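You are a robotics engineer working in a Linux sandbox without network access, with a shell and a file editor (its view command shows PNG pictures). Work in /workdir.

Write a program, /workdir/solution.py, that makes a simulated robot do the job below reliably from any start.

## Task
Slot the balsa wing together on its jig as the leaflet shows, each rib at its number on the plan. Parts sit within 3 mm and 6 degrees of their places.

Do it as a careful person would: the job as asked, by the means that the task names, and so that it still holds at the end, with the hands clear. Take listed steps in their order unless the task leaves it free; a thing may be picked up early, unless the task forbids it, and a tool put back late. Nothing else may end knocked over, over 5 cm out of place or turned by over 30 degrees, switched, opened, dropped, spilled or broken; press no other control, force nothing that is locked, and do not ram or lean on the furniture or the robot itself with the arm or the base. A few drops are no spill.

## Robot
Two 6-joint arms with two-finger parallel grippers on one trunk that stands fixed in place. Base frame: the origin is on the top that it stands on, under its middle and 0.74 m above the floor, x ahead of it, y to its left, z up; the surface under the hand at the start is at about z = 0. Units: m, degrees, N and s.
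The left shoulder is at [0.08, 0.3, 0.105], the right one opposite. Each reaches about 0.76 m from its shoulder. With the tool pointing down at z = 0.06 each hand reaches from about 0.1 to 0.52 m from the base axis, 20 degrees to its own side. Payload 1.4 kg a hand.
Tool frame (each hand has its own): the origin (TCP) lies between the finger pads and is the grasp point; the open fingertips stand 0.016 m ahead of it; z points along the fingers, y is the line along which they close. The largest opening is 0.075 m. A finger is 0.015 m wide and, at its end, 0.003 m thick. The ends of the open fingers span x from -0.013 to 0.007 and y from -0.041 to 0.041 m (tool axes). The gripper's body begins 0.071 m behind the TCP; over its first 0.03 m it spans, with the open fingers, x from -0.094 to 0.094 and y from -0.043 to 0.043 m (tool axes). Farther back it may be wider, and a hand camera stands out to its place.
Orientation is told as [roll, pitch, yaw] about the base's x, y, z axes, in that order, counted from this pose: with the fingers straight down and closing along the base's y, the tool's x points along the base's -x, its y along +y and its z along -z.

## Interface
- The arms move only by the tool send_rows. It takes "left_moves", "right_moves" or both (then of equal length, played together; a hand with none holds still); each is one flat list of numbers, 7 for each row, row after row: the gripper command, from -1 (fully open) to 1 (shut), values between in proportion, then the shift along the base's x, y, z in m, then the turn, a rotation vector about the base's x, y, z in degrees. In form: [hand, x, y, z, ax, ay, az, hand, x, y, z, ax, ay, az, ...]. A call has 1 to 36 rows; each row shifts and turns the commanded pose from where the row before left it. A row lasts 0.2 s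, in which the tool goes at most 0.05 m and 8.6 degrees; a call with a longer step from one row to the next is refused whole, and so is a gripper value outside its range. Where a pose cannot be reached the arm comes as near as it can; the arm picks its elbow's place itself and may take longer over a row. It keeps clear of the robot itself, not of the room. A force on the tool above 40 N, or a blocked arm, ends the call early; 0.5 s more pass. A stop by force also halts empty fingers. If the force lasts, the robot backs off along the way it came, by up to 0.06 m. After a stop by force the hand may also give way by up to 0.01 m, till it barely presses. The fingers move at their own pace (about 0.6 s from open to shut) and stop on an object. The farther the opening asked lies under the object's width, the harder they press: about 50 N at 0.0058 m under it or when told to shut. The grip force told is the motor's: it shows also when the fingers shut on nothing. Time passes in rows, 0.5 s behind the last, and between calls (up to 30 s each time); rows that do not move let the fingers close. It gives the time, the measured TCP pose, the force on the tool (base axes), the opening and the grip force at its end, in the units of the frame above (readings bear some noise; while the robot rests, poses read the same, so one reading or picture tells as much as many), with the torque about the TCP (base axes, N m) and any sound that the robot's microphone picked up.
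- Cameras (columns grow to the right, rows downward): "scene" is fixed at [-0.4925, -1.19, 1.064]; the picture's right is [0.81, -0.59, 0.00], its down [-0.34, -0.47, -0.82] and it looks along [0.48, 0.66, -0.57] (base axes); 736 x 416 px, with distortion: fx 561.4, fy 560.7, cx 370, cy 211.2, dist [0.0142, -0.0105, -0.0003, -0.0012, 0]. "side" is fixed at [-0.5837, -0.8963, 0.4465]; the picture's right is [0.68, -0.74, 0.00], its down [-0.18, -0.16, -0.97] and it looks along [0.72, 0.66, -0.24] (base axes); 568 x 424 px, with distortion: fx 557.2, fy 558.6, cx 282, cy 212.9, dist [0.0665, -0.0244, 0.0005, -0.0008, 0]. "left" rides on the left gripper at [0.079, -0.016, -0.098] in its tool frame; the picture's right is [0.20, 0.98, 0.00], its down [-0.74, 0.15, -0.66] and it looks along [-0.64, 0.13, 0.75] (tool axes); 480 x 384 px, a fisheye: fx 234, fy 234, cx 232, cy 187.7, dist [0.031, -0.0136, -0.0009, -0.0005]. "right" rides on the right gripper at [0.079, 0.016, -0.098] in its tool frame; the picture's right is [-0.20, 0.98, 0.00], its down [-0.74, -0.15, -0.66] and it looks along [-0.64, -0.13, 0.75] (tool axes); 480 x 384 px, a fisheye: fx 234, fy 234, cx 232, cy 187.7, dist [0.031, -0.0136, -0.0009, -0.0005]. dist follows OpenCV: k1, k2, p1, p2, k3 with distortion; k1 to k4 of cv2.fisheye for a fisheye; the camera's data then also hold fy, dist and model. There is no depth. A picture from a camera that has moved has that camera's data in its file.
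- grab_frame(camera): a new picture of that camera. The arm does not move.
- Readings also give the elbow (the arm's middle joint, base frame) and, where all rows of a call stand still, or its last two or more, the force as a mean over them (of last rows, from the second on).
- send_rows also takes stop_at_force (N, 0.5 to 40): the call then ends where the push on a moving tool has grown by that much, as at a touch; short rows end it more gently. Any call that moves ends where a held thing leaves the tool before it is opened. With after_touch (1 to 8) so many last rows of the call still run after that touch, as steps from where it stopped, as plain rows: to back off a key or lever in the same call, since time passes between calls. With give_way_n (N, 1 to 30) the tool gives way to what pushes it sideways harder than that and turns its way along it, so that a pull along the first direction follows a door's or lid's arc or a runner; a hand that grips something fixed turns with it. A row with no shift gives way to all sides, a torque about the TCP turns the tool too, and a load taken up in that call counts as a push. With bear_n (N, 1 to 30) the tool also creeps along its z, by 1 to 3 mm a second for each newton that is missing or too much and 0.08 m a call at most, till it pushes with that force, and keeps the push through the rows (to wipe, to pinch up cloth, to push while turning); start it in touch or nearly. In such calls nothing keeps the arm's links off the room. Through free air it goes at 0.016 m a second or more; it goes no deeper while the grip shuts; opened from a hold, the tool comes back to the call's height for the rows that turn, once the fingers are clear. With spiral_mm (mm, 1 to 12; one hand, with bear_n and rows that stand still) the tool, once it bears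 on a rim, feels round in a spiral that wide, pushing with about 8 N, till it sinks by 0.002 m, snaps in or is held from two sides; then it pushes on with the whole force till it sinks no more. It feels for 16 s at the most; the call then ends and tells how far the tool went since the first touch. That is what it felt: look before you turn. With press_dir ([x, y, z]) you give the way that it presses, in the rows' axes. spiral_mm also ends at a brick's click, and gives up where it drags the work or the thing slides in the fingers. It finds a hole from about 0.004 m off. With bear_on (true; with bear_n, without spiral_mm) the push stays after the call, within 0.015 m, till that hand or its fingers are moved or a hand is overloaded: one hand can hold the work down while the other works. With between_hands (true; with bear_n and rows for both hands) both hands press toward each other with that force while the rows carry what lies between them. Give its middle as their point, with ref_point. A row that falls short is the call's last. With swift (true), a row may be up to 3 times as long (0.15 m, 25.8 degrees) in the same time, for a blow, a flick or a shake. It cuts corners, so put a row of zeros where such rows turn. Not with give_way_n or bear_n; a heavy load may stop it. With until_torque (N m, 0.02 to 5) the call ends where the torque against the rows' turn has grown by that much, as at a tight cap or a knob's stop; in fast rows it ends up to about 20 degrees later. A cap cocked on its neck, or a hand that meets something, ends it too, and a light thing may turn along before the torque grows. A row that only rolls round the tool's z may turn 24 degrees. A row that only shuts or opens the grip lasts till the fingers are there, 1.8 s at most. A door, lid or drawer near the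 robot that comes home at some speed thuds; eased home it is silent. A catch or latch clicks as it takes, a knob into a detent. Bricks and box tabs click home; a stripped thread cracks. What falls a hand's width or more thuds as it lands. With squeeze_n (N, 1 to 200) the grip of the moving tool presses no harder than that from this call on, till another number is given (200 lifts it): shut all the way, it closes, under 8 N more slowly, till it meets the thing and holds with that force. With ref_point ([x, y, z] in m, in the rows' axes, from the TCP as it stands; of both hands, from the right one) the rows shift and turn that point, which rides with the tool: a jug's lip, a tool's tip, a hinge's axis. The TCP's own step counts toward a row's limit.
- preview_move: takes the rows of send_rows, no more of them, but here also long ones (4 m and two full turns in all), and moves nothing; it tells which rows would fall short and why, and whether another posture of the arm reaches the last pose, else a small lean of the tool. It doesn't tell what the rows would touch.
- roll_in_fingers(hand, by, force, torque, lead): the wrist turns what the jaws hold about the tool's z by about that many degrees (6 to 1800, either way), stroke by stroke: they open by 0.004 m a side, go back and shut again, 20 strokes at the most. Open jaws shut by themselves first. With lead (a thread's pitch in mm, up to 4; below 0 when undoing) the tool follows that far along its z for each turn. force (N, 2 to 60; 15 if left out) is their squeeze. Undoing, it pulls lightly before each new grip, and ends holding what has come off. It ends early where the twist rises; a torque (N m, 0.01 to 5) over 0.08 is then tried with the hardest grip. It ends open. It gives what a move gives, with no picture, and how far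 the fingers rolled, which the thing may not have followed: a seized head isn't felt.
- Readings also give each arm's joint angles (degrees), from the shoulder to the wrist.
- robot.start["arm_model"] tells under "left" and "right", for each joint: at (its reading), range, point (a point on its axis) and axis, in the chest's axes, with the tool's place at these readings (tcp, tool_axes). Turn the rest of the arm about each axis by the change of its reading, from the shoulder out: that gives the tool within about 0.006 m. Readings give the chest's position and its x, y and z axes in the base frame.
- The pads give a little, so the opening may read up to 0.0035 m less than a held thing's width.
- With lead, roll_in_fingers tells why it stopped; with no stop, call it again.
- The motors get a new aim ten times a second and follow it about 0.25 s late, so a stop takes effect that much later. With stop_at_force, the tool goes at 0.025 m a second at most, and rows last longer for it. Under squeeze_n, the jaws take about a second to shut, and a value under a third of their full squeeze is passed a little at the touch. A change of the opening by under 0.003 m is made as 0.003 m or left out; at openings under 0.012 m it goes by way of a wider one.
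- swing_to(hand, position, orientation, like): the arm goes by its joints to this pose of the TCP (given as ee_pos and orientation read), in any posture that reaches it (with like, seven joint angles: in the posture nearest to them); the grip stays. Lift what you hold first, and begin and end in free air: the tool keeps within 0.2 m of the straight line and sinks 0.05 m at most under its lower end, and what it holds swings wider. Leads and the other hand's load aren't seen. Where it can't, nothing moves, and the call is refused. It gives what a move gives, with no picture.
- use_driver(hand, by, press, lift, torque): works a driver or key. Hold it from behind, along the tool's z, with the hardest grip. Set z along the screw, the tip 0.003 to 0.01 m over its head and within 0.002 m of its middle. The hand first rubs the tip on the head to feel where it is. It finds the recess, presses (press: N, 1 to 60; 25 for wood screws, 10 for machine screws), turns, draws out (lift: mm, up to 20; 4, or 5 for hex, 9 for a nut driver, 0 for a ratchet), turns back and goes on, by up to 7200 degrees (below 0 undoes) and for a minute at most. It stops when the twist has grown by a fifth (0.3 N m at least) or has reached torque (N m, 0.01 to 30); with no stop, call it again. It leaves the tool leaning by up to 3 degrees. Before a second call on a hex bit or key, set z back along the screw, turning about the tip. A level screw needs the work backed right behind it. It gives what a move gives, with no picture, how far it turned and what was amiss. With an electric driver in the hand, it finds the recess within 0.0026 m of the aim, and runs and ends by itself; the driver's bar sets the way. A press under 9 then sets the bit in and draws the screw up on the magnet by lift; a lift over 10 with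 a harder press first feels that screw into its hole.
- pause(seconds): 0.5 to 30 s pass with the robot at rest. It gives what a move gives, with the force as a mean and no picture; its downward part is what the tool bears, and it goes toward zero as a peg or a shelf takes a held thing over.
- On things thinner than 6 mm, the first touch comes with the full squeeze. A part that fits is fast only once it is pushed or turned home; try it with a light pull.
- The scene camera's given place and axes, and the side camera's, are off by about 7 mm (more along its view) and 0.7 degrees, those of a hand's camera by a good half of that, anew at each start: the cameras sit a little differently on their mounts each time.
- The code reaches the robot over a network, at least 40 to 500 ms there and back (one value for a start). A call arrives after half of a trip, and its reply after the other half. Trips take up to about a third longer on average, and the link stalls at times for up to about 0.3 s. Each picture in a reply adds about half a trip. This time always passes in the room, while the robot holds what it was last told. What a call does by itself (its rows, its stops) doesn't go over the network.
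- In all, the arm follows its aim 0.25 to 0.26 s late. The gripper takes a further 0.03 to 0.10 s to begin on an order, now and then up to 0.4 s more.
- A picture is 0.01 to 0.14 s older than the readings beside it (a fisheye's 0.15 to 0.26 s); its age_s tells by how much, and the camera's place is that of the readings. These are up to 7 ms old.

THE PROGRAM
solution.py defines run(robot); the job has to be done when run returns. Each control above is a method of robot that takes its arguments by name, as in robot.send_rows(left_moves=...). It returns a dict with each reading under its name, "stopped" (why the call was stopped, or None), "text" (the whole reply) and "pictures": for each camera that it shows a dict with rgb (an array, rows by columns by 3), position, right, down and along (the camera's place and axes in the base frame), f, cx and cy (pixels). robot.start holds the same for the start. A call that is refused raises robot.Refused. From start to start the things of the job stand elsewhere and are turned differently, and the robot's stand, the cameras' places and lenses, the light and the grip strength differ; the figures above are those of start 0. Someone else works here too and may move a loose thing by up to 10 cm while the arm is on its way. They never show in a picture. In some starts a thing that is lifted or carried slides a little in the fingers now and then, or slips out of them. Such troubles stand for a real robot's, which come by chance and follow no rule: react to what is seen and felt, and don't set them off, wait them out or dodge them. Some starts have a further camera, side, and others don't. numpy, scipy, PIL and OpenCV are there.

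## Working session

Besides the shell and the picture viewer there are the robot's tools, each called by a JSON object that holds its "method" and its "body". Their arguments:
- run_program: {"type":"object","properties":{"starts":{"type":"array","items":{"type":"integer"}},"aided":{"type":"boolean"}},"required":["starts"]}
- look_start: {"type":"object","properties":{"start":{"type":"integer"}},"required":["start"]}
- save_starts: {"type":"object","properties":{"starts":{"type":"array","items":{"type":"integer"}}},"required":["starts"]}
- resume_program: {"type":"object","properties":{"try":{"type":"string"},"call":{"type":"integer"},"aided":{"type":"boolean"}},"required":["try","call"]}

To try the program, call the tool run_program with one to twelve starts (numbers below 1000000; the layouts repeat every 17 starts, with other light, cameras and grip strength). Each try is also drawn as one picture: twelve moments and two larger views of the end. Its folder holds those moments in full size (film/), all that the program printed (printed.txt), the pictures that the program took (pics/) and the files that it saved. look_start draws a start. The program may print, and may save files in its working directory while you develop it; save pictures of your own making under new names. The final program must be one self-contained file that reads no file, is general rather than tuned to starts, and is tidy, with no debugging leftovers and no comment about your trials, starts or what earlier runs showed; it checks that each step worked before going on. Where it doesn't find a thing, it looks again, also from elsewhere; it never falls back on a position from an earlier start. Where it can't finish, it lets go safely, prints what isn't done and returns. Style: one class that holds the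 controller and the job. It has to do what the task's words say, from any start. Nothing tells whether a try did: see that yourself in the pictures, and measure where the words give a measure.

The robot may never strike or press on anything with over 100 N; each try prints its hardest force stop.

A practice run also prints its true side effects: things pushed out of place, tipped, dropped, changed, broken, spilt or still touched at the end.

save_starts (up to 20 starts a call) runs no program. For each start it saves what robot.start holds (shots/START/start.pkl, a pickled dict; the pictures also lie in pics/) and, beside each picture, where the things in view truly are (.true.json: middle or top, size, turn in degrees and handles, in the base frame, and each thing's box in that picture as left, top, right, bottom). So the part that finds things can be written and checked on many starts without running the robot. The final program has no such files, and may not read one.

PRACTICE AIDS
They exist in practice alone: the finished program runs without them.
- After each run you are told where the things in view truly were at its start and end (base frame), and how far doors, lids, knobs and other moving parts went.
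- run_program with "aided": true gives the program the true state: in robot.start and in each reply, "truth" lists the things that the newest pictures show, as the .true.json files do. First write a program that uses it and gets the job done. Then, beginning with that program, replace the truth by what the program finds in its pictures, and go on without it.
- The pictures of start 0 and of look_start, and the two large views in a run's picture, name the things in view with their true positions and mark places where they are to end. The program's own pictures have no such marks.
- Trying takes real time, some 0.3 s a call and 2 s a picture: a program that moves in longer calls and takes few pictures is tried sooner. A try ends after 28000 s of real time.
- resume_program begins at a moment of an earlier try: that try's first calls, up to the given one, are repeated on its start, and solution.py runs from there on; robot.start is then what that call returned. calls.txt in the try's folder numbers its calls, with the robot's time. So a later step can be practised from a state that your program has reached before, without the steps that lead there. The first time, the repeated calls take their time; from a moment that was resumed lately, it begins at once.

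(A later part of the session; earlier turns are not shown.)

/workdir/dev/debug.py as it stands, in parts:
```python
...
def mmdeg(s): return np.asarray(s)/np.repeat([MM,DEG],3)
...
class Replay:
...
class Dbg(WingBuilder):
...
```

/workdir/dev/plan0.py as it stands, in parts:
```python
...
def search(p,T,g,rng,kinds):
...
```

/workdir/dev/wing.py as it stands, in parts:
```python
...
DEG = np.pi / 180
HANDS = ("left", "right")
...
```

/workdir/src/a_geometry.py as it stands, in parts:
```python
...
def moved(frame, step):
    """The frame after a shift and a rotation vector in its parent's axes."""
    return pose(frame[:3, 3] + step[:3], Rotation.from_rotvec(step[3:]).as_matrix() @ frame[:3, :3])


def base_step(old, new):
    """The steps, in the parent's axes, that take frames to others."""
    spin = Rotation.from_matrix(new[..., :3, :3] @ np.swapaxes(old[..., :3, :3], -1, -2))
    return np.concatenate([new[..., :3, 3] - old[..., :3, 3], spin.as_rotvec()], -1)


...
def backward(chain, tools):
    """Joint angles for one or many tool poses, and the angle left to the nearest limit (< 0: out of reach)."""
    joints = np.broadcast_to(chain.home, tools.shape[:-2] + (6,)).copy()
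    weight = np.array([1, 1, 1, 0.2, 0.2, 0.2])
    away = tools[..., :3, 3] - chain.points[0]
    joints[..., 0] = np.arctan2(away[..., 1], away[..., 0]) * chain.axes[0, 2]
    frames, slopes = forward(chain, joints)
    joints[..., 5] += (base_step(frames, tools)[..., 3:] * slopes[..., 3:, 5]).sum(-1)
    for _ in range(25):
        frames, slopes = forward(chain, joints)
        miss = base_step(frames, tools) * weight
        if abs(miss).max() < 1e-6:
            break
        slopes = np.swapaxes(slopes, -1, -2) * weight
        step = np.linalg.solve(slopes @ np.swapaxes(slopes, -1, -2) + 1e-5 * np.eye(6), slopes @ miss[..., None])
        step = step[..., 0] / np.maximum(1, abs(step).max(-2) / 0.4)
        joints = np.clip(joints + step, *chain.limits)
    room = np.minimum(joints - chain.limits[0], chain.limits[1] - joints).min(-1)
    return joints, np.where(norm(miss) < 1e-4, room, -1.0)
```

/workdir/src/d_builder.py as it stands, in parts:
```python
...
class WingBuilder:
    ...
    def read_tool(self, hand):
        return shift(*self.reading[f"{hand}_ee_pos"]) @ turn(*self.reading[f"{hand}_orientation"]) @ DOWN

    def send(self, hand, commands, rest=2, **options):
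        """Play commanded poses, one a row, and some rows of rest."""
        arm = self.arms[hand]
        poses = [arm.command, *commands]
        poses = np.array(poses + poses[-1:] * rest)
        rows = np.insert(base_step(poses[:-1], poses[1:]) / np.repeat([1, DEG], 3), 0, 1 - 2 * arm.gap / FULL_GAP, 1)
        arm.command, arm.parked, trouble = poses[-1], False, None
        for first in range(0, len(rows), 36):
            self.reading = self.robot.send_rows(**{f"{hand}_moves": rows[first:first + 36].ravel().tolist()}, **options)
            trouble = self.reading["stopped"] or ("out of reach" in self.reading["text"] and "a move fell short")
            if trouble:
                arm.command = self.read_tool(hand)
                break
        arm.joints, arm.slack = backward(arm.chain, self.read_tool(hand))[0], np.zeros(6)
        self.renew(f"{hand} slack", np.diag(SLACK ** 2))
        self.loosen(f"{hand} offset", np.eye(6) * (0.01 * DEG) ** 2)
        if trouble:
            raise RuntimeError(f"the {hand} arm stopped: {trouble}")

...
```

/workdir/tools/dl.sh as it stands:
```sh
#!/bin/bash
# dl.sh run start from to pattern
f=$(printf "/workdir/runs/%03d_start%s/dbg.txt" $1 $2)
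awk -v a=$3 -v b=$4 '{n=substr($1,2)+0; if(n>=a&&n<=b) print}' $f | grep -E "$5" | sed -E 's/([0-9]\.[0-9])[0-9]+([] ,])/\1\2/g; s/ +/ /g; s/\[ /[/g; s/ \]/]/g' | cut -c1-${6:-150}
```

```bash
cd /workdir && ls runs/011_start0 runs/011_start0/film | head -40; tools/dl.sh 11 0 0 260 "state|plan|TROUBLE|steer|down|lowered|held|gap" 170
```

```text
runs/011_start0:
calls.txt
dbg.txt
film
film.png
log.pkl
pics
printed.txt
solution.py

runs/011_start0/film:
00_0s.png
01_49s.png
02_91s.png
03_167s.png
04_237s.png
05_372s.png
06_519s.png
07_750s.png
08_881s.png
09_1086s.png
10_1271s.png
11_1550s.png
[49] state main spar [-7.6 29.2 0.4 -0.8 -0.2 -141.3] truth (array([-10. , 36. , -0.0]), 129.0, 0, [0.0, 0.0])
[49] plan main spar right grip 13 0.0 direct 0.0 None
[54] steer [-0.2 -5.0 -1.6 -0.4 -0.1 -0.0] aim [-0.1 -0.1 0. 1.2 -0.8 -0.1] trim [0.2 3.7 1.2 0.2 0.0 0.0]
[57] steer [1.3 -0.5 -0.1 -0.1 0.0 -0.1] aim [0.0 -0.1 0. -0.3 -0.3 0.1] trim [-0.4 3.8 1.3 0.3 0.0 0.0]
[60] steer [0.1 -0.1 -0.2 -0.0 0.0 -0.0] aim [-0.0 0.1 -0.1 -0.3 0.3 0.0] trim [-0.5 3.7 1.5 0.3 -0.0 0.1]
[61] gap 0.0 21.1 [0.6, 0.6, -0.4]
[63] gap 0.0 21.5 [1.2, 0.1, -1.5]
[65] held [-0.1 -0.0 -1.9 -0.0 0.1 0.0]
[68] steer [-1.4 1.8 1.0 0.2 0.0 -0.0] aim [-0.0 -0.0 0.3 0.4 -0.3 0.0] trim [0.5 2.4 0.7 0.1 -0.0 0.1]
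[71] steer [0.8 0.0 -0.5 0.1 -0.2 0.0] aim [-0. -0.0 0.1 0.2 0.0 0.0] trim [0.1 2.4 1.0 0.0 0.0 0.1]
[72] down r 0.0 asked 10.5 [0.3 -4.3 11.3 -0.1 -0.2 0.1] [-0.8, -2.8, 0.0]
[73] down r 0.0 asked 6.8 [0.2 -2.6 7.8 -0.2 -0.1 0.1] [-1.3, -1.6, 0.3]
[74] down r 0.0 asked 3.4 [0.0 -2.5 3.9 -0.3 0.1 0.0] [-2.3, -3.1, -0.2]
[75] down r 0.0 asked -0.6 [-0.2 -2.5 3.3 -0.1 -0.0 0.0] [-1.4, -2.1, 5.2]
[76] down r 2.4 asked 0.3 [-0.2 -2.5 3.2 -0.2 -0.0 -0.0] [1.8, 2.7, 7.9]
[77] down r 3.8 asked 0.3 [-0.5 -2.3 2.8 -0.3 0.0 -0.0] [-0.1, -0.8, 5.6]
[78] down r 5.2 asked -0.1 [-0.6 -2.4 2.3 -0.1 -0.2 -0.1] [0.6, 2.9, 7.9]
[80] lowered [0.2 -3.1 3.3 -0.7 -0.3 -0.1] tool [-0. -2.8 3.6 -0.7 -0.3 -0.1]
[81] held [0.0 -0.0 0.1 -0.0 -0.1 0.0]
[84] steer [-0.3 -1.4 -0.4 0.0 -0.1 -0.1] aim [-0. -0.0 0. -0.0 0.0 0.0] trim [0.3 3.6 1.3 0.0 0.2 0.2]
[85] down r 0.0 asked 10.5 [0.0 -3.3 11.4 -0.2 -0.0 0.1] [0.4, 0.7, 1.1]
[86] down r 0.0 asked 6.9 [-0.2 -1.8 7.4 -0.3 0.0 0.3] [-2.1, -3.7, -0.4]
[87] down r 0.0 asked 2.9 [0.0 -1.4 3.8 -0.5 0.3 0.1] [-2.7, -3.8, -1.3]
[88] down r 0.0 asked -0.6 [0.1 -1.4 2.9 -0.2 0.1 0.1] [-1.2, -2.3, 6.5]
[89] down r 2.4 asked -0.1 [0.2 -2.3 2.8 -0.1 0.0 -0.1] [2.3, 3.1, 8.9]
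[90] down r 3.8 asked -0.2 [0. -1.3 2.4 -0.1 0.0 0.1] [0.3, -0.3, 5.8]
[91] down r 5.2 asked -0.6 [0.3 -1.7 1.9 -0.2 0.2 -0.1] [1.6, 2.7, 8.9]
[93] lowered [0.1 -1.7 3.0 -0.7 0.0 -0.0] tool [0.1 -1.4 3.3 -0.6 0.0 -0.0]
[94] held [0.0 -0.1 0.4 -0.0 -0.0 -0.0]
[97] steer [0.9 -0.1 0.8 0.0 -0.0 0.1] aim [0.0 -0.0 -0.1 -0.0 -0.0 0.0] trim [-0.3 3.7 0.6 -0.0 0.2 0.1]
[98] down r 0.0 asked 10.5 [-1.0 -4.6 10.6 -0.3 0.2 0.1] [-2.1, -2.8, -0.5]
[99] down r 0.0 asked 6.1 [-0.3 -1.6 6.2 -0.4 0.3 0.0] [-2.6, -4.0, -0.2]
[100] down r 0.0 asked 1.7 [-0.3 -1.3 3.4 -0.3 0.2 0.1] [-1.7, -3.8, 3.7]
[101] down r 0.0 asked -1.1 [0.0 -1.9 3.0 -0.2 -0.1 0.0] [1.9, 3.1, 11.3]
[102] down r 2.4 asked 0.1 [0.4 -2.2 2.9 -0.3 -0.0 -0.0] [-0.9, -1.2, 5.0]
[103] down r 3.8 asked -0.0 [-0.3 -1.5 2.4 -0.4 0.0 0.0] [-2.0, -3.1, 4.9]
[104] down r 5.2 asked -0.6 [-0.0 -1.7 1.6 -0.1 0.3 -0.1] [0.2, 0.5, 8.6]
[106] lowered [0.1 -1.8 3.0 -0.8 0.1 -0.0] tool [0.1 -1.5 3.4 -0.8 0.2 -0.0]
[111] state main spar [0.3 -1.3 3.9 -0.0 -0.5 -0.0] truth (array([0. , -1. , 3.9]), -90.0, 0, [0.0, 0.0])
[111] plan main spar left grip 4 0.0 direct 0.0 None
[116] steer [0.1 1.4 1.8 0.0 -0.2 0.2] aim [0.2 -0.0 0. 0.0 2.0 -0.0] trim [-0.0 -1.1 -1.5 -0.0 0.1 -0.2]
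[119] steer [-0.0 -0.8 -0.1 0.2 -0.0 -0.0] aim [0. 0.2 0.2 0.1 0.5 -0.0] trim [-0.0 -0.5 -1.4 -0.2 0.1 -0.2]
[120] gap 0.0 20.8 [1.6, -0.7, -0.1]
[122] gap 0.0 21.3 [0.3, -1.0, -1.9]
[124] held [-0.0 -0.1 -0.3 0.1 0.2 0.0]
[127] steer [-1.3 1.0 -2.0 0.3 0.3 -0.1] aim [-0.0 0.0 0.0 -0.6 -0.3 -0.0] trim [1.0 -1.4 0.0 -0.4 -0.1 -0.1]
[130] steer [-0.3 0.6 1.5 -0.0 -0.0 0.0] aim [-0. 0.0 0.0 -0.1 0.1 -0.0] trim [1.1 -1.8 -0.7 -0.4 -0.0 -0.1]
[131] down r 0.0 asked 10.5 [-0.6 -1.6 10.7 0.2 -0.0 0.2] [1.5, -1.6, -0.5]
[132] down r 0.0 asked 6.3 [-1.0 0.5 7.6 0.3 0.1 0.3] [0.8, -0.6, 0.8]
[133] down r 0.0 asked 3.1 [-0.9 0.7 7.1 0.0 -0.0 0.2] [-1.4, -0.1, 3.2]
[134] down r 2.4 asked 4.2 [1.1 -0.5 5.5 -0.4 0.0 0.1] [-1.8, 2.4, -1.7]
[135] down r 0.0 asked 1.0 [0.9 -0.0 2.4 -0.3 0.0 0.0] [-2.2, 3.5, -1.2]
[136] down r 0.0 asked -2.0 [0.1 -0.8 0.1 -0.0 -0. -0.1] [-2.4, 4.6, -1.6]
[138] lowered [-0.0 0.0 0.7 0.7 0.0 -0.0] tool [-0.0 -0.2 0.5 0.7 0.0 -0.0]
[143] state main spar [-0.2 -0.2 -0.0 -0.0 1.5 -0.0] truth (array([0. , 0. , -0.0]), -90.0, 0, [0.0, 0.0])
[143] state rear spar [60.5 263.7 0.2 0.0 -0.0 90.0] truth (array([64. , 268. , 0.4]), 0.0, 0, [0.0, 0.0])
[143] plan rear spar left grip 4 0.1 direct 0.1 None
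[147] steer [0.0 0.0 0.4 -0.3 0.3 -0.0] aim [-0.0 -0.0 0. 0.2 -0.0 0.0] trim [1.2 -1.8 -1.1 -0.1 -0.3 -0.0]
[150] steer [2.3 -1.2 1.2 -0.1 -0.5 0.] aim [-0.2 -0.0 0.2 -0.1 0.0 -0.0] trim [-0.6 -0.8 -2.1 -0.0 0.1 -0.0]
[153] steer [-0.5 0.3 -0.0 -0.0 0.2 0.1] aim [-0.0 -0.0 0.1 0.3 -0.0 -0.0] trim [-0.3 -1.1 -2.1 -0.1 -0.0 -0.1]
[154] gap 0.0 21.3 [0.3, -0.1, -0.3]
[156] gap 0.0 21.1 [0.5, -0.2, -1.1]
[158] held [-0.0 -0.0 -0.2 0.5 -0.1 0.0]
[161] steer [0.5 0.3 -0.4 -0.0 -0.1 -0.0] aim [0.0 0.0 0.0 -0.0 -0.0 -0.0] trim [-0.8 -1.3 -1.7 -0.0 0.1 -0.1]
[162] down r 0.0 asked 10.5 [-0.8 -3.4 10.6 0.0 -0.0 0.0] [-2.8, 3.7, -1.4]
[163] down r 0.0 asked 6.1 [-0.9 0.0 7.5 0.0 0.0 0.2] [-3.3, 4.2, 0.0]
[164] down r 0.0 asked 3.1 [-0.8 0.2 7.0 -0.2 -0.0 0.2] [0.3, -3.4, 8.0]
[165] down r 2.4 asked 4.0 [-0.6 -0.1 7.0 -0.2 -0.0 0.0] [-3.8, 3.1, 2.6]
[166] down r 3.8 asked 4.0 [-0.6 -0.2 5.9 -0.3 -0.0 -0.1] [-3.2, 3.8, -0.3]
[167] down r 5.2 asked 2.9 [0.0 0.6 4.0 -0.1 -0.1 -0.0] [-2.4, 4.5, 0.0]
[168] down r 0.0 asked -0.5 [-0.3 0.6 -0.7 0.0 -0.0 -0.0] [3.0, -4.5, 2.9]
[170] lowered [-0.2 0.7 -0.8 0.0 -0.1 -0.1] tool [-0.3 0.7 -0.8 0.0 -0.1 -0.1]
[175] state rear spar [-0.0 0.1 0.1 -0.1 -0.9 -0.0] truth (array([0. , 1. , 0.4]), -90.0, 0, [0.0, 0.0])
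[175] state trailing edge [-24.4 381.6 0.3 -0.3 0.2 96.4] truth (array([15.5 , 379.5 , 0.4]), 6.0, 0, [0.0, 0.0])
[175] plan trailing edge left grip 3 0.2 direct 0.2 None
[179] steer [-2.4 0.3 -0.8 -0.0 0.3 0.2] aim [0.1 0.0 0. 0.0 -0.0 -0.0] trim [0.9 -1.7 -0.8 -0.0 -0.2 -0.3]
[182] steer [0.1 1.0 0.0 0.0 -0.1 -0.0] aim [0.0 0.1 0.0 -0.1 0.0 -0.0] trim [0.7 -2.4 -0.8 -0.0 -0.1 -0.2]
[183] gap 0.0 18.7 [-0.6, 0.1, 0.7]
[185] gap 0.0 19.0 [-0.4, 0.0, -1.5]
[187] held [0.0 0.1 0.4 -0.0 -0.0 0.1]
[190] steer [1.3 -0.3 -0.6 0.0 -0.0 -0.1] aim [-0.1 -0.0 -0.0 -0. -0.3 -0.0] trim [-0.3 -2.1 -0.4 -0.0 -0.0 -0.1]
[191] down r 0.0 asked 11.5 [-0.3 0.7 11.1 0.0 0.1 -0.1] [-0.9, 1.0, 0.1]
[192] down r 0.0 asked 6.7 [-0.7 0.8 10.0 0.1 0.0 -0.2] [-0.8, 1.0, 6.4]
[193] down r 2.4 asked 7.1 [-0.1 0.0 5.8 -0.2 -0.1 -0.0] [3.7, -3.5, 0.2]
[194] down r 0.0 asked 1.4 [0.4 0.6 0.9 -0.2 -0.1 -0.0] [2.9, -3.2, 0.9]
[195] down r 0.0 asked -2.0 [-0.0 0.2 -0.0 -0.1 -0.0 -0.1] [-0.5, 1.3, 3.1]
[197] lowered [-0.2 0.3 0.2 -0.4 0.2 -0.0] tool [-0.1 0.5 0.3 -0.3 0.3 -0.0]
[202] state trailing edge [-0.2 0.4 0.1 -0.0 0.1 -0.0] truth (array([-0.5 , 0.5 , 0.4]), -90.0, 0, [0.0, 0.0])
[202] state rib 1 [116.9 -445.0 -6.1 -0.0 -0.0 -90.0] truth (array([83.5, -478.5, -6.]), 180.0, 0, [0.0, 0.0])
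[202] plan rib 1 right grip 15 1.1 direct 1.1 None
[207] steer [2.1 0.4 -1.9 0.2 -0.3 -0.1] aim [0.0 0.1 0. 0.0 -0.1 -0.0] trim [-1.8 3.5 1.9 -0.1 0.5 0.2]
[210] steer [-0.5 1.2 -1.0 -0.0 0.2 0.0] aim [0.1 0.0 -0.2 -0.0 -0.0 -0.0] trim [-1.2 2.8 2.6 -0.0 0.2 0.2]
[213] steer [-1.2 -0.2 -0.9 -0.0 0.2 0.0] aim [0.0 0.0 0.0 -0.0 -0.0 0.0] trim [-0.4 3.0 3.0 -0.0 0.1 0.1]
[216] TROUBLE the rib 1 isn't where it was
[236] state rib 1 [117.0 -444.6 -6.1 -0.0 0.1 -90.0] truth (array([83.5, -478.5, -6.]), 180.0, 0, [0.0, 0.0])
[236] plan rib 1 right grip 15 1.1 direct 1.1 None
[240] steer [0.4 -0.1 0.9 0.2 -0.0 -0.1] aim [-0.0 0.1 0. -0.2 -0.1 -0.0] trim [-0.8 3.3 2.3 -0.1 0.1 0.2]
[243] TROUBLE the rib 1 isn't where it was
```

View /workdir/start0/pics/000_scene.png

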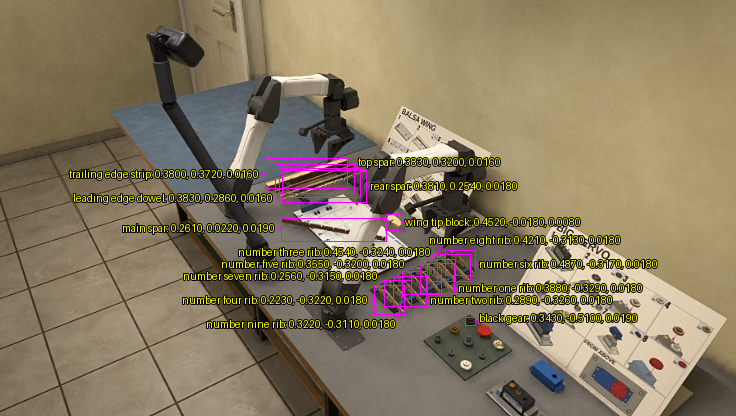

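```bash
cd /workdir && cat tools/t13.py; cat tools/t14.py | head -40; ls shots | head -30; cat shots/0/pics/*scene*.true.json | head -c 1500
```

```text
import sys; sys.path[:0]=['/workdir/dev','/workdir/tools']
from debug import *
import json
seen={}
for f in sorted(glob.glob('/workdir/shots/*/pics/*.true.json')+glob.glob('/workdir/shots/*/*.true.json')):
    d=json.load(open(f)); d=d if isinstance(d,list) else d.get('things',d)
    for t in d:
        if not any(w in t['name'] for w in('rib','spar','edge','tip','gear','bearing')): seen.setdefault(t['name'],set()).add((tuple(t.get('centre',t.get('top',[]))),tuple(t.get('size',[])),t.get('yaw')))
for k,v in seen.items(): print(k,len(v),sorted(v)[:3])
for run,start in ((11,0),(11,7),(11,12)):
    R=Replay(run,start); views=[]
    for n in (36,38,40):
        b,h,rgb=at(0,0,n,R); b.out=open('/dev/null','w'); v=b.look(h); v.rack=inverse(v.camera)@b.where('rib rack'); views.append(v)
    reach=np.arange(66,110,.5); line=np.stack(np.broadcast_arrays(reach,np.arange(-2,2.1)[:,None],7),-1)*MM; tot=0
    for v in views:
        P=np.array([apply(v.rack@s,line) for s in RIB_SLOTS]); px=project(v.lens,P)
        w=resample(v.traits[...,0],px).max(1); c=lookup(v.clear,px).all(1)
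        print(start,np.where(c.mean(1)>.9,(109.5-66-w.sum(1)/2)/4.5-[4,7,2,9,5,1,8,3,6],np.nan))
import sys; sys.path[:0]=['/workdir/dev','/workdir/tools']
from debug import *
for run,start in ((11,0),(11,7),(11,12)):
    seen={}
    for e in entries(run,start):
        for t in (e.get('r') or {}).get('truth') or []:
            if not any(w in t['name'] for w in('rib','spar','edge','tip','gear','bearing')): seen[t['name']]=t
    for t in seen.values(): print(start,t)
0
1
10
11
12
13
14
15
16
2
3
4
5
6
7
8
9
{"time_s": 0.0, "things": [{"name": "number one rib", "centre": [0.388, -0.329, 0.018], "size": [0.003, 0.143, 0.024], "yaw": 180.0, "tilt": 0, "foot_top_z": [0.006, 0.03], "box": [420, 263, 454, 293]}, {"name": "number two rib", "centre": [0.289, -0.326, 0.018], "size": [0.003, 0.138, 0.024], "yaw": -180.0, "tilt": 0, "foot_top_z": [0.006, 0.03], "box": [393, 276, 426, 306]}, {"name": "number three rib", "centre": [0.454, -0.324, 0.018], "size": [0.003, 0.134, 0.024], "yaw": 180.0, "tilt": 0, "foot_top_z": [0.006, 0.03], "box": [437, 254, 470, 281]}, {"name": "number four rib", "centre": [0.223, -0.322, 0.018], "size": [0.003, 0.13, 0.024], "yaw": -180.0, "tilt": 0, "foot_top_z": [0.006, 0.03], "box": [374, 285, 404, 314]}, {"name": "number five rib", "centre": [0.355, -0.32, 0.018], "size": [0.003, 0.125, 0.024], "yaw": -180.0, "tilt": 0, "foot_top_z": [0.006, 0.03], "box": [411, 267, 441, 294]}, {"name": "number six rib", "centre": [0.487, -0.317, 0.018], "size": [0.003, 0.12, 0.024], "yaw": -180.0, "tilt": 0, "foot_top_z": [0.006, 0.03], "box": [445, 250, 475, 275]}, {"name": "number seven rib", "centre": [0.256, -0.315, 0.018], "size": [0.003, 0.116, 0.024], "yaw": -180.0, "tilt": 0, "foot_top_z": [0.006, 0.03], "box": [384, 280, 411, 306]}, {"name": "number eight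 rib", "centre": [0.421, -0.313, 0.018], "size": [0.003, 0.112, 0.024], "yaw": -180.0, "tilt": 0, "foot_top_z": [0.006, 0.03], "box": [429, 259, 455, 281]}, {"name": "number nine rib", "centre": [0.322, -0.311, 
```

```bash
cd /workdir && tools/dl.sh 11 0 260 520 "state|plan|TROUBLE|down|lowered" 130
```

```text
[263] state rib 1 [117.1 -444.6 -6.0 0.4 -0.1 -89.9] truth (array([83.5, -478.5, -6.]), 180.0, 0, [0.0, 0.0])
[263] plan rib 1 right grip 15 1.1 direct 1.1 None
[279] down r 0.0 asked 15.0 [-1.6 -1.1 14.3 -0.4 -1.4 0.1] [-0.3, 0.6, -0.5]
[280] down r 0.0 asked 9.9 [-0.4 1.2 12.3 0.0 -1.6 0.1] [-1.5, -5.4, -0.8]
[281] down r 0.0 asked 7.9 [-0.4 -0.1 6.6 0.0 -1.7 0.0] [-0.2, -1.8, -1.2]
[282] down r 0.0 asked 2.1 [0.6 0.3 4.4 0.2 -1.2 -0.0] [0.6, -0.2, 0.5]
[283] down r 0.0 asked -0.1 [0.6 -0.2 1.8 0.2 -0.4 -0.0] [-0.3, 0.8, 2.0]
[284] down r 0.0 asked -2.0 [0.3 0.0 0.4 0.2 -0.4 -0.0] [-1.1, -5.5, 0.9]
[286] lowered [0.2 -0.5 -0.2 0.0 -0.5 -0.0] tool [-0. -0.5 -0.0 0.0 -0.5 -0.0]
[291] state rib 1 [0.2 -0.6 -0.1 -0.3 -0.8 -0.4] truth (array([0.5, -0.5, 0.]), -90.0, 0, [0.0, 0.0])
[291] state rib 2 [17.8 -404.7 -5.8 -0.3 0.3 -89.8] truth (array([-13.2, -435.5 , -6.]), -180.0, 0, [0.0, 0.0])
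[291] plan rib 2 right grip 3 0.5 direct 0.5 None
[307] down r 0.0 asked 14.9 [-2.6 -2.8 14.6 -0.6 -0.8 0.0] [2.6, 4.1, 4.2]
[308] down r 0.0 asked 10.1 [-2.6 -3.2 13.1 -0.0 -1.2 -0.0] [-2.5, -5.8, 2.4]
[309] down r 0.0 asked 8.7 [-3.2 -2.2 13. -0.2 -1.1 0.1] [-1.1, -1.6, 5.9]
[310] down r 2.4 asked 10.0 [-2.8 -2.1 13.1 -0.2 -1.3 0.3] [0.8, 2.6, 8.7]
[311] down r 3.8 asked 10.1 [-2.5 -1.8 12.1 0.0 -1.2 0.3] [0.1, 0.0, 5.5]
[312] down r 5.2 asked 9.1 [-2.4 -0.7 8.9 -0.1 -1.4 0.1] [0.8, 1.1, 0.5]
[313] down r 0.0 asked 4.5 [-2.2 -1.6 5.4 -0.0 -1.6 0.0] [-1.4, -5.8, 1.3]
[314] down r 0.0 asked 1.0 [-0.4 -2.3 4.7 -0.1 -0.9 -0.1] [-1.0, -1.6, 6.5]
[315] down r 2.4 asked 1.7 [-2.0 -0.8 4.6 -0.0 -0.8 0.3] [2.8, 1.3, 8.4]
[316] down r 3.8 asked 1.7 [-0.5 -0.0 2.0 0.3 -0.5 0.0] [0.4, 3.4, 3.0]
[317] down r 0.0 asked -2.0 [-0.3 -0.3 0.8 0.3 -0.3 -0.0] [-2.6, -5.3, 2.9]
[319] lowered [0.2 -0.4 0.9 0.4 -1.0 -0.0] tool [-0.2 -0.6 1.1 0.4 -1.0 -0.0]
[324] state rib 2 [0.5 0. 2.2 1.2 -2.4 -0.6] truth (array([-0.2, -0.5 , 4.]), -91.0, 3, [0.0, 0.0])
[324] plan rib 2 left grip 4 0.0 direct 0.0 None
[344] down r 0.0 asked 14.9 [-0.8 0.1 16.0 0.0 -1.3 -0.2] [-1.2, 0.3, -0.2]
[345] down r 0.0 asked 11.5 [-1.4 0.4 11.9 0.0 -1.2 -0.2] [-2.0, 2.0, 1.0]
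[346] down r 0.0 asked 7.5 [-1.6 0.3 8.1 -0.0 -1.3 -0.2] [-0.2, 0.8, 0.6]
[347] down r 0.0 asked 3.7 [-0.8 -0.4 3.7 -0.0 -1.2 -0.2] [0.4, 0.3, -0.1]
[348] down r 0.0 asked -0.7 [0.4 0.0 0.3 0.3 0.2 0.2] [0.2, -1.4, 2.3]
[350] lowered [-0.2 -0.3 0.0 -0. 0.2 0.0] tool [-0.1 -0.3 -0.0 0.0 0.2 0.0]
[355] state rib 2 [0.1 1.0 1.7 1.1 -0.5 0.6] truth (array([-0.2, 0.5 , 0.]), -90.0, 0, [0.0, 0.0])
[355] plan rib 2 left grip 4 0.0 direct 0.0 None
[371] down r 0.0 asked 15.0 [-1.2 0.6 14.5 0.0 -1.4 -0.0] [1.5, -1.1, 1.7]
[372] down r 0.0 asked 10.0 [-1.1 -0.4 10.0 -0.1 -1.6 -0.1] [-2.5, 2.2, -0.3]
[373] down r 0.0 asked 5.6 [-0.9 0.4 6.3 -0.0 -1.5 -0.0] [0.5, 0.8, 1.0]
[374] down r 0.0 asked 1.8 [0.0 -0.0 1.9 -0.1 -0.7 0.0] [-3.1, 2.4, -0.6]
[375] down r 0.0 asked -2.0 [-0.0 0.2 -0.2 0.2 -0.0 0.1] [-3.5, 1.5, 2.2]
[377] lowered [-0.5 -0.4 0.3 -0.1 0.1 0.1] tool [-0.4 -0.3 0.3 -0.1 0.1 0.1]
[382] state rib 2 [-0.2 -0.7 0.4 -0.3 -0.3 -0.1] truth (array([-0.2, 0.5 , 0.]), -90.0, 0, [0.0, 0.0])
[382] state rib 3 [183.4 -364.7 -6.0 0.3 -0.3 -90.1] truth (array([154. , -393.5, -6.]), 180.0, 0, [0.0, 0.0])
[382] plan rib 3 right grip 3 0.2 direct 0.2 None
[399] down r 0.0 asked 14.9 [1.6 0.5 15.3 -0.0 -1.7 -0.1] [-2.2, -4.0, -0.8]
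[400] down r 0.0 asked 10.8 [0.1 -0.5 10.8 -0.2 -1.5 -0.0] [-0.2, -0.2, -0.2]
[401] down r 0.0 asked 6.4 [-0.2 0.1 6.9 -0.0 -1.7 0.0] [-2.9, -4.6, -1.1]
[402] down r 0.0 asked 2.4 [-0.0 0.0 3.4 0.0 -1.5 -0.1] [-3.2, -4.7, -0.7]
[403] down r 0.0 asked -1.1 [0.6 -0.3 -0.2 0.0 -0.3 -0.2] [2.1, 4.6, 3.1]
[405] lowered [0.7 -0.3 -0.4 -0.0 -0.0 -0.1] tool [0.7 -0.3 -0.4 -0.0 -0.0 -0.1]
[410] state rib 3 [0.6 -0.8 0.9 -0.5 0.1 -0.1] truth (array([1. , 0.5, 0.]), -90.0, 0, [0.0, 0.0])
[410] state rib 4 [-48.3 -324.7 -5.6 -0.6 0.6 -89.7] truth (array([-74.7, -351.5 , -6.]), -180.0, 0, [0.0, 0.0])
[410] plan rib 4 right grip 4 0.0 direct 0.0 None
[428] TROUBLE the rib 4 isn't where it was
[448] state rib 4 [-41.4 -432.9 -11.9 0.0 0.0 -26.8] truth (array([-43.7, -444.5 , -12.]), -117.0, 0, [0.0, 0.0])
[448] plan rib 4 right grip 4 0.0 direct 0.0 None
[464] down r 0.0 asked 15.0 [-1.4 -1.1 14.7 -0.4 -1.2 0.1] [2.1, 3.0, 0.9]
[465] down r 0.0 asked 10.3 [-1.2 -0.0 12.3 -0.3 -1.4 0.1] [-3.2, -2.3, -1.0]
[466] down r 0.0 asked 7.9 [-1.3 -0.5 7.9 -0.2 -1.4 0.1] [-1.2, -2.2, -1.7]
[467] down r 0.0 asked 3.4 [-0.7 -0.7 5.8 0.0 -1.2 -0.1] [-0.3, -0.7, 0.6]
[468] down r 0.0 asked 1.3 [0.2 -0.3 1.8 -0.1 -0.6 -0.1] [-1.5, -1.9, -0.8]
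[469] down r 0.0 asked -2.0 [0.1 -0.7 -0.2 -0.1 -0.2 -0.2] [-3.2, -3.9, 0.7]
[471] lowered [-0.1 -0.6 -0.1 -0.1 0.0 -0.0] tool [-0.1 -0.5 -0.1 -0.1 0.0 -0.0]
[476] state rib 4 [-0.1 -0.8 0.6 -0.4 -0.3 -0.3] truth (array([-0.7, 0.5 , 0.]), -90.0, 0, [0.0, 0.0])
[476] state rib 5 [83.9 -284.7 -5.8 -0.0 0.0 -90.0] truth (array([59.5, -309.5, -6.]), -180.0, 0, [0.0, 0.0])
[476] plan rib 5 right grip 4 0.0 direct 0.0 None
[495] down r 0.0 asked 15.0 [-1.3 -0.5 14.5 -0.3 -1.3 -0.1] [2.9, 2.2, 0.2]
[496] down r 0.0 asked 10.1 [-1.5 -0.3 10.6 -0.1 -1.5 0.0] [3.2, 2.3, 0.1]
[497] down r 0.0 asked 6.1 [-1.6 0.3 7.6 0.0 -1.5 0.0] [-3.2, -3.4, -0.5]
[498] down r 0.0 asked 3.2 [-0.1 -0.4 4.3 -0. -1.4 -0.1] [0.2, 0.7, 1.3]
[499] down r 0.0 asked -0.2 [0.2 0.7 1.9 0.0 -0.5 0.0] [-3.9, -3.7, -0.3]
[500] down r 0.0 asked -2.0 [-0.7 -0.3 0.0 0.1 -0.3 0.0] [2.0, 1.4, 4.1]
[502] lowered [0.3 0.1 0.1 0.2 -0.1 0.] tool [0.3 0.0 0.2 0.2 -0.1 0.]
[507] state rib 5 [0.4 -1.0 1.4 -1.5 -0.2 -0.2] truth (array([0.5, 0.5, 0.]), -90.0, 0, [0.0, 0.0])
[507] state rib 6 [216.2 -244.7 -5.9 0.0 -0.0 -90.1] truth (array([193.7, -266.5 , -6.]), -180.0, 0, [0.0, 0.0])
[507] plan rib 6 right grip 4 0.0 direct 0.0 None
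```

```bash
cd /workdir && cat > tools/t15.py <<'E'
import sys; sys.path[:0]=['/workdir/dev','/workdir/tools']
from debug import *
R=Replay(11,0); b=Dbg(R)
cmd={h:b.read_tool(h) for h in HANDS}
for n in sorted(R.calls):
    e=R.calls[n]
    if e['kind']!='send_rows': continue
    for h in HANDS:
        if h+'_moves' in e['args']:
            rows=np.array(e['args'][h+'_moves']).reshape(-1,7)
            for r in rows: cmd[h]=moved(cmd[h],r[1:]*np.repeat([1,DEG],3))
            b.reading=e['r']; t=b.read_tool(h)
            if 770<n<800 or 'out of reach' in e['r']['text']:
                print(n,h,len(rows),(t[:3,3]*1e3).round(),mmdeg(base_step(cmd[h],t)).round(1),e['r'][h+'_joint angles'],e['r']['stopped'])
                if 'out of reach' in e['r']['text']: print('    ',[l for l in e['r']['text'].split('\n') if 'reach' in l])
E
python tools/t15.py
```

```text
753 right 25 [490. -81.  85.] [  42.3   36.6   -1.2    8.5    5.6 -123. ] [22.0, 54.0, 0.0, 34.8, 84.3, 87.8, 54.0] None
     ['right hand out of reach, approached as far as the arm can: row 8 (row 8: joint 4 at its end (1 is at the shoulder); short by 0.002 m and 4.0 degrees)']
754 right 26 [502. -68.  93.] [ 54.5  41.1 -16.2  -9.8  13.3  60.3] [23.1, 55.8, 0.0, 29.6, 83.1, 87.9, 50.2] None
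     ['right hand out of reach, approached as far as the arm can: row 2 (row 2: joint 4 at its end (1 is at the shoulder); short by 0.003 m and 4.0 degrees)']
771 right 13 [351. -95. 104.] [ 36.4  32.6 -20.7 -25.5 -10.5  57.6] [41.2, 22.3, 0.0, 82.6, 71.4, 93.0, -40.3] None
773 right 8 [ 345. -235.  125.] [ 39.   34.5 -18.7 -27.2 -10.2  57.3] [22.1, 3.2, 0.0, 101.5, 69.5, 93.3, -59.6] None
775 right 14 [ 333. -386.  125.] [ 36.5  30.4 -18.2 -16.2  21.3  59.3] [-13.3, 10.1, 0.0, 93.4, 74.2, 93.0, -15.9] None
777 right 9 [ 403. -210.   91.] [ 37.3  30.5 -20.4  -2.8  22.7  60.7] [10.7, 27.8, 0.0, 77.8, 75.9, 90.4, 35.9] None
779 right 23 [449. -96.  70.] [ 36.5  32.2 -21.3 -18.  -17.3  58.8] [37.0, 31.3, 0.0, 79.7, 62.7, 99.7, -91.2] None
780 right 1 [449. -96.  70.] [ 36.6  32.2 -21.3 -18.  -17.4  58.9] [37.0, 31.3, 0.0, 79.7, 62.7, 99.7, -91.2] None
781 right 12 [450. -96.  70.] [ 37.2  32.3 -20.5 -18.2 -17.9  59.2] [37.1, 31.0, 0.0, 80.1, 62.2, 100.0, -91.6] None
783 right 1 [456. -93.  73.] [ 39.8  33.9 -18.5 -17.7 -17.9  60.3] [36.9, 32.8, 0.0, 76.8, 63.8, 100.0, -90.7] None
784 right 12 [454. -93.  73.] [ 37.7  33.4 -18.6 -18.1 -17.1  59.6] [37.1, 33.3, 0.0, 76.0, 64.9, 100.3, -89.7] None
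786 right 1 [456. -94.  72.] [ 37.8  32.5 -17.7 -18.  -17.4  59.5] [36.8, 33.6, 0.0, 75.6, 64.9, 100.2, -89.8] None
787 right 12 [456. -94.  70.] [ 37.6  32.8 -20.1 -17.7 -16.9  59.6] [36.7, 34.2, 0.0, 75.1, 65.4, 99.9, -89.8] None
789 right 1 [460. -93.  72.] [ 38.7  33.1 -17.7 -17.5 -17.5  59.6] [36.5, 34.7, 0.0, 73.6, 66.1, 99.9, -89.9] None
790 right 12 [459. -94.  72.] [ 38.5  33.  -18.2 -17.4 -17.   59.6] [36.5, 35.1, 0.0, 73.1, 66.7, 99.7, -89.8] None
792 right 5 [462. -92.  30.] [ 39.8  34.9 -14.2 -17.  -17.6  59.6] [36.4, 37.3, 0.0, 79.2, 58.0, 99.7, -89.8] None
793 right 12 [460. -93.  24.] [ 37.3  33.3 -19.7 -17.  -16.8  59.9] [36.3, 37.6, 0.0, 79.9, 57.8, 99.5, -89.9] None
```

```bash
cd /workdir && cat > tools/t15.py <<'E'
import sys,re; sys.path[:0]=['/workdir/dev','/workdir/tools']
from debug import *
R=Replay(11,0); b=Dbg(R)
for mode in ('row','rowbefore','read'):
  b.reading=R.start
  cmd={h:b.read_tool(h) for h in HANDS}
  print(mode)
  for n in sorted(R.calls):
    e=R.calls[n]
    if e['kind']!='send_rows': continue
    for h in HANDS:
        if h+'_moves' in e['args']:
            rows=np.array(e['args'][h+'_moves']).reshape(-1,7)
            m=re.search(r'can: row (\d+)',e['r']['text'])
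            if m and mode!='read': rows=rows[:int(m.group(1))-(mode=='rowbefore')]
            for r in rows: cmd[h]=moved(cmd[h],r[1:]*np.repeat([1,DEG],3))
            b.reading=e['r']; t=b.read_tool(h)
            if m and mode=='read': cmd[h]=t
            if h=='right' and (n in(748,749,750,751,752,771,775,781) or m):
                print(n,h,len(rows),(t[:3,3]*1e3).round(),mmdeg(base_step(cmd[h],t)).round(1),e['r']['time_s'])
print(R.calls[753]['r']['text'])
print(R.calls[752]['kind'],R.calls[751]['r'].get('time_s'),R.calls[754]['r']['time_s'])
E
python tools/t15.py
```

```text
row
748 right 12 [485. -72.  30.] [ 0.1 -4.7 -3.3  0.1  0.1 -0.6] 1459.3
750 right 6 [485. -72.  30.] [ 0.  -5.1 -3.6 -0.   0.1 -0.6] 1462.2
751 right 7 [484. -71.  48.] [ 0.  -4.7 -4.7  0.6 -0.1 -0.3] 1464.2
752 right 3 [489. -70.  87.] [ 3.  -3.2 -3.1  0.3 -0.8 -0.8] 1465.4
753 right 8 [490. -81.  85.] [13.7 -0.3 -5.3  1.8 -3.2 -5.7] 1467.6
754 right 2 [502. -68.  93.] [14.7  1.9 -5.6  4.3 -3.3 -8.9] 1469.3
771 right 13 [351. -95. 104.] [ -3.4  -6.6 -10.2   0.6   1.4  -9. ] 1503.9
775 right 14 [ 333. -386.  125.] [-3.3 -8.9 -7.6  0.5 -0.4 -7.9] 1510.4
781 right 12 [450. -96.  70.] [-2.6 -7.  -9.9  0.9 -0.1 -8.5] 1531.3
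rowbefore
748 right 12 [485. -72.  30.] [ 0.1 -4.7 -3.3  0.1  0.1 -0.6] 1459.3
750 right 6 [485. -72.  30.] [ 0.  -5.1 -3.6 -0.   0.1 -0.6] 1462.2
751 right 7 [484. -71.  48.] [ 0.  -4.7 -4.7  0.6 -0.1 -0.3] 1464.2
752 right 3 [489. -70.  87.] [ 3.  -3.2 -3.1  0.3 -0.8 -0.8] 1465.4
753 right 7 [490. -81.  85.] [11.8 -2.8 -5.6  1.2 -3.7  2.2] 1467.6
754 right 1 [502. -68.  93.] [12.3 -0.7 -5.2  1.1 -5.3  6.4] 1469.3
771 right 13 [351. -95. 104.] [-5.8 -9.2 -9.8  0.   0.5  6.6] 1503.9
775 right 14 [ 333. -386.  125.] [ -5.7 -11.4  -7.2  -0.5  -0.5   7.8] 1510.4
781 right 12 [450. -96.  70.] [-5.  -9.5 -9.5 -1.   1.1  7. ] 1531.3
read
748 right 12 [485. -72.  30.] [ 0.1 -4.7 -3.3  0.1  0.1 -0.6] 1459.3
750 right 6 [485. -72.  30.] [ 0.  -5.1 -3.6 -0.   0.1 -0.6] 1462.2
751 right 7 [484. -71.  48.] [ 0.  -4.7 -4.7  0.6 -0.1 -0.3] 1464.2
752 right 3 [489. -70.  87.] [ 3.  -3.2 -3.1  0.3 -0.8 -0.8] 1465.4
753 right 25 [490. -81.  85.] [0. 0. 0. 0. 0. 0.] 1467.6
754 right 26 [502. -68.  93.] [0. 0. 0. 0. 0. 0.] 1469.3
771 right 13 [351. -95. 104.] [-18.1  -8.5  -4.5  -3.2  -2.9  -0.3] 1503.9
775 right 14 [ 333. -386.  125.] [-18.  -10.7  -2.   -4.4   2.3   0.9] 1510.4
781 right 12 [450. -96.  70.] [-17.3  -8.9  -4.3   0.1  -4.5   0.9] 1531.3
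time_s: 1467.6
left_ee_pos: [0.2085, 0.4363, 0.1302]
left_orientation: [3.0, -1.2, 29.0]
left_contact_force: [0.5, 0.6, -0.4]
left_ft_torque: [0.01, -0.02, -0.04]
left_finger_gap: 0.0748
left_finger_force: 0.1
left_joint angles: [-38.3, -7.5, 0.0, 110.3, 75.6, 92.7, -9.3]
left_elbow: [0.0492, 0.2909, 0.367]
right_ee_pos: [0.4897, -0.0811, 0.085]
right_orientation: [6.9, -2.3, -32.0]
right_contact_force: [-7.4, -2.6, -3.1]
right_ft_torque: [0.1, -0.27, -0.05]
right_finger_gap: 0.0304
right_finger_force: 19.2
right_joint angles: [22.0, 54.0, 0.0, 34.8, 84.3, 87.8, 54.0]
right_elbow: [0.2771, -0.2118, 0.2599]
right hand out of reach, approached as far as the arm can: row 8 (row 8: joint 4 at its end (1 is at the shoulder); short by 0.002 m and 4.0 degrees)
right joints allow a turn about the tool's z of: [60.0, 0.0]
chest position: [0.0001, 0.0, 0.105]
chest axes: [[1.0, 0.0, 0.0], [0.0, 1.0, 0.0], [0.0, 0.0, 1.0]]
send_rows 1464.2 1469.3
```

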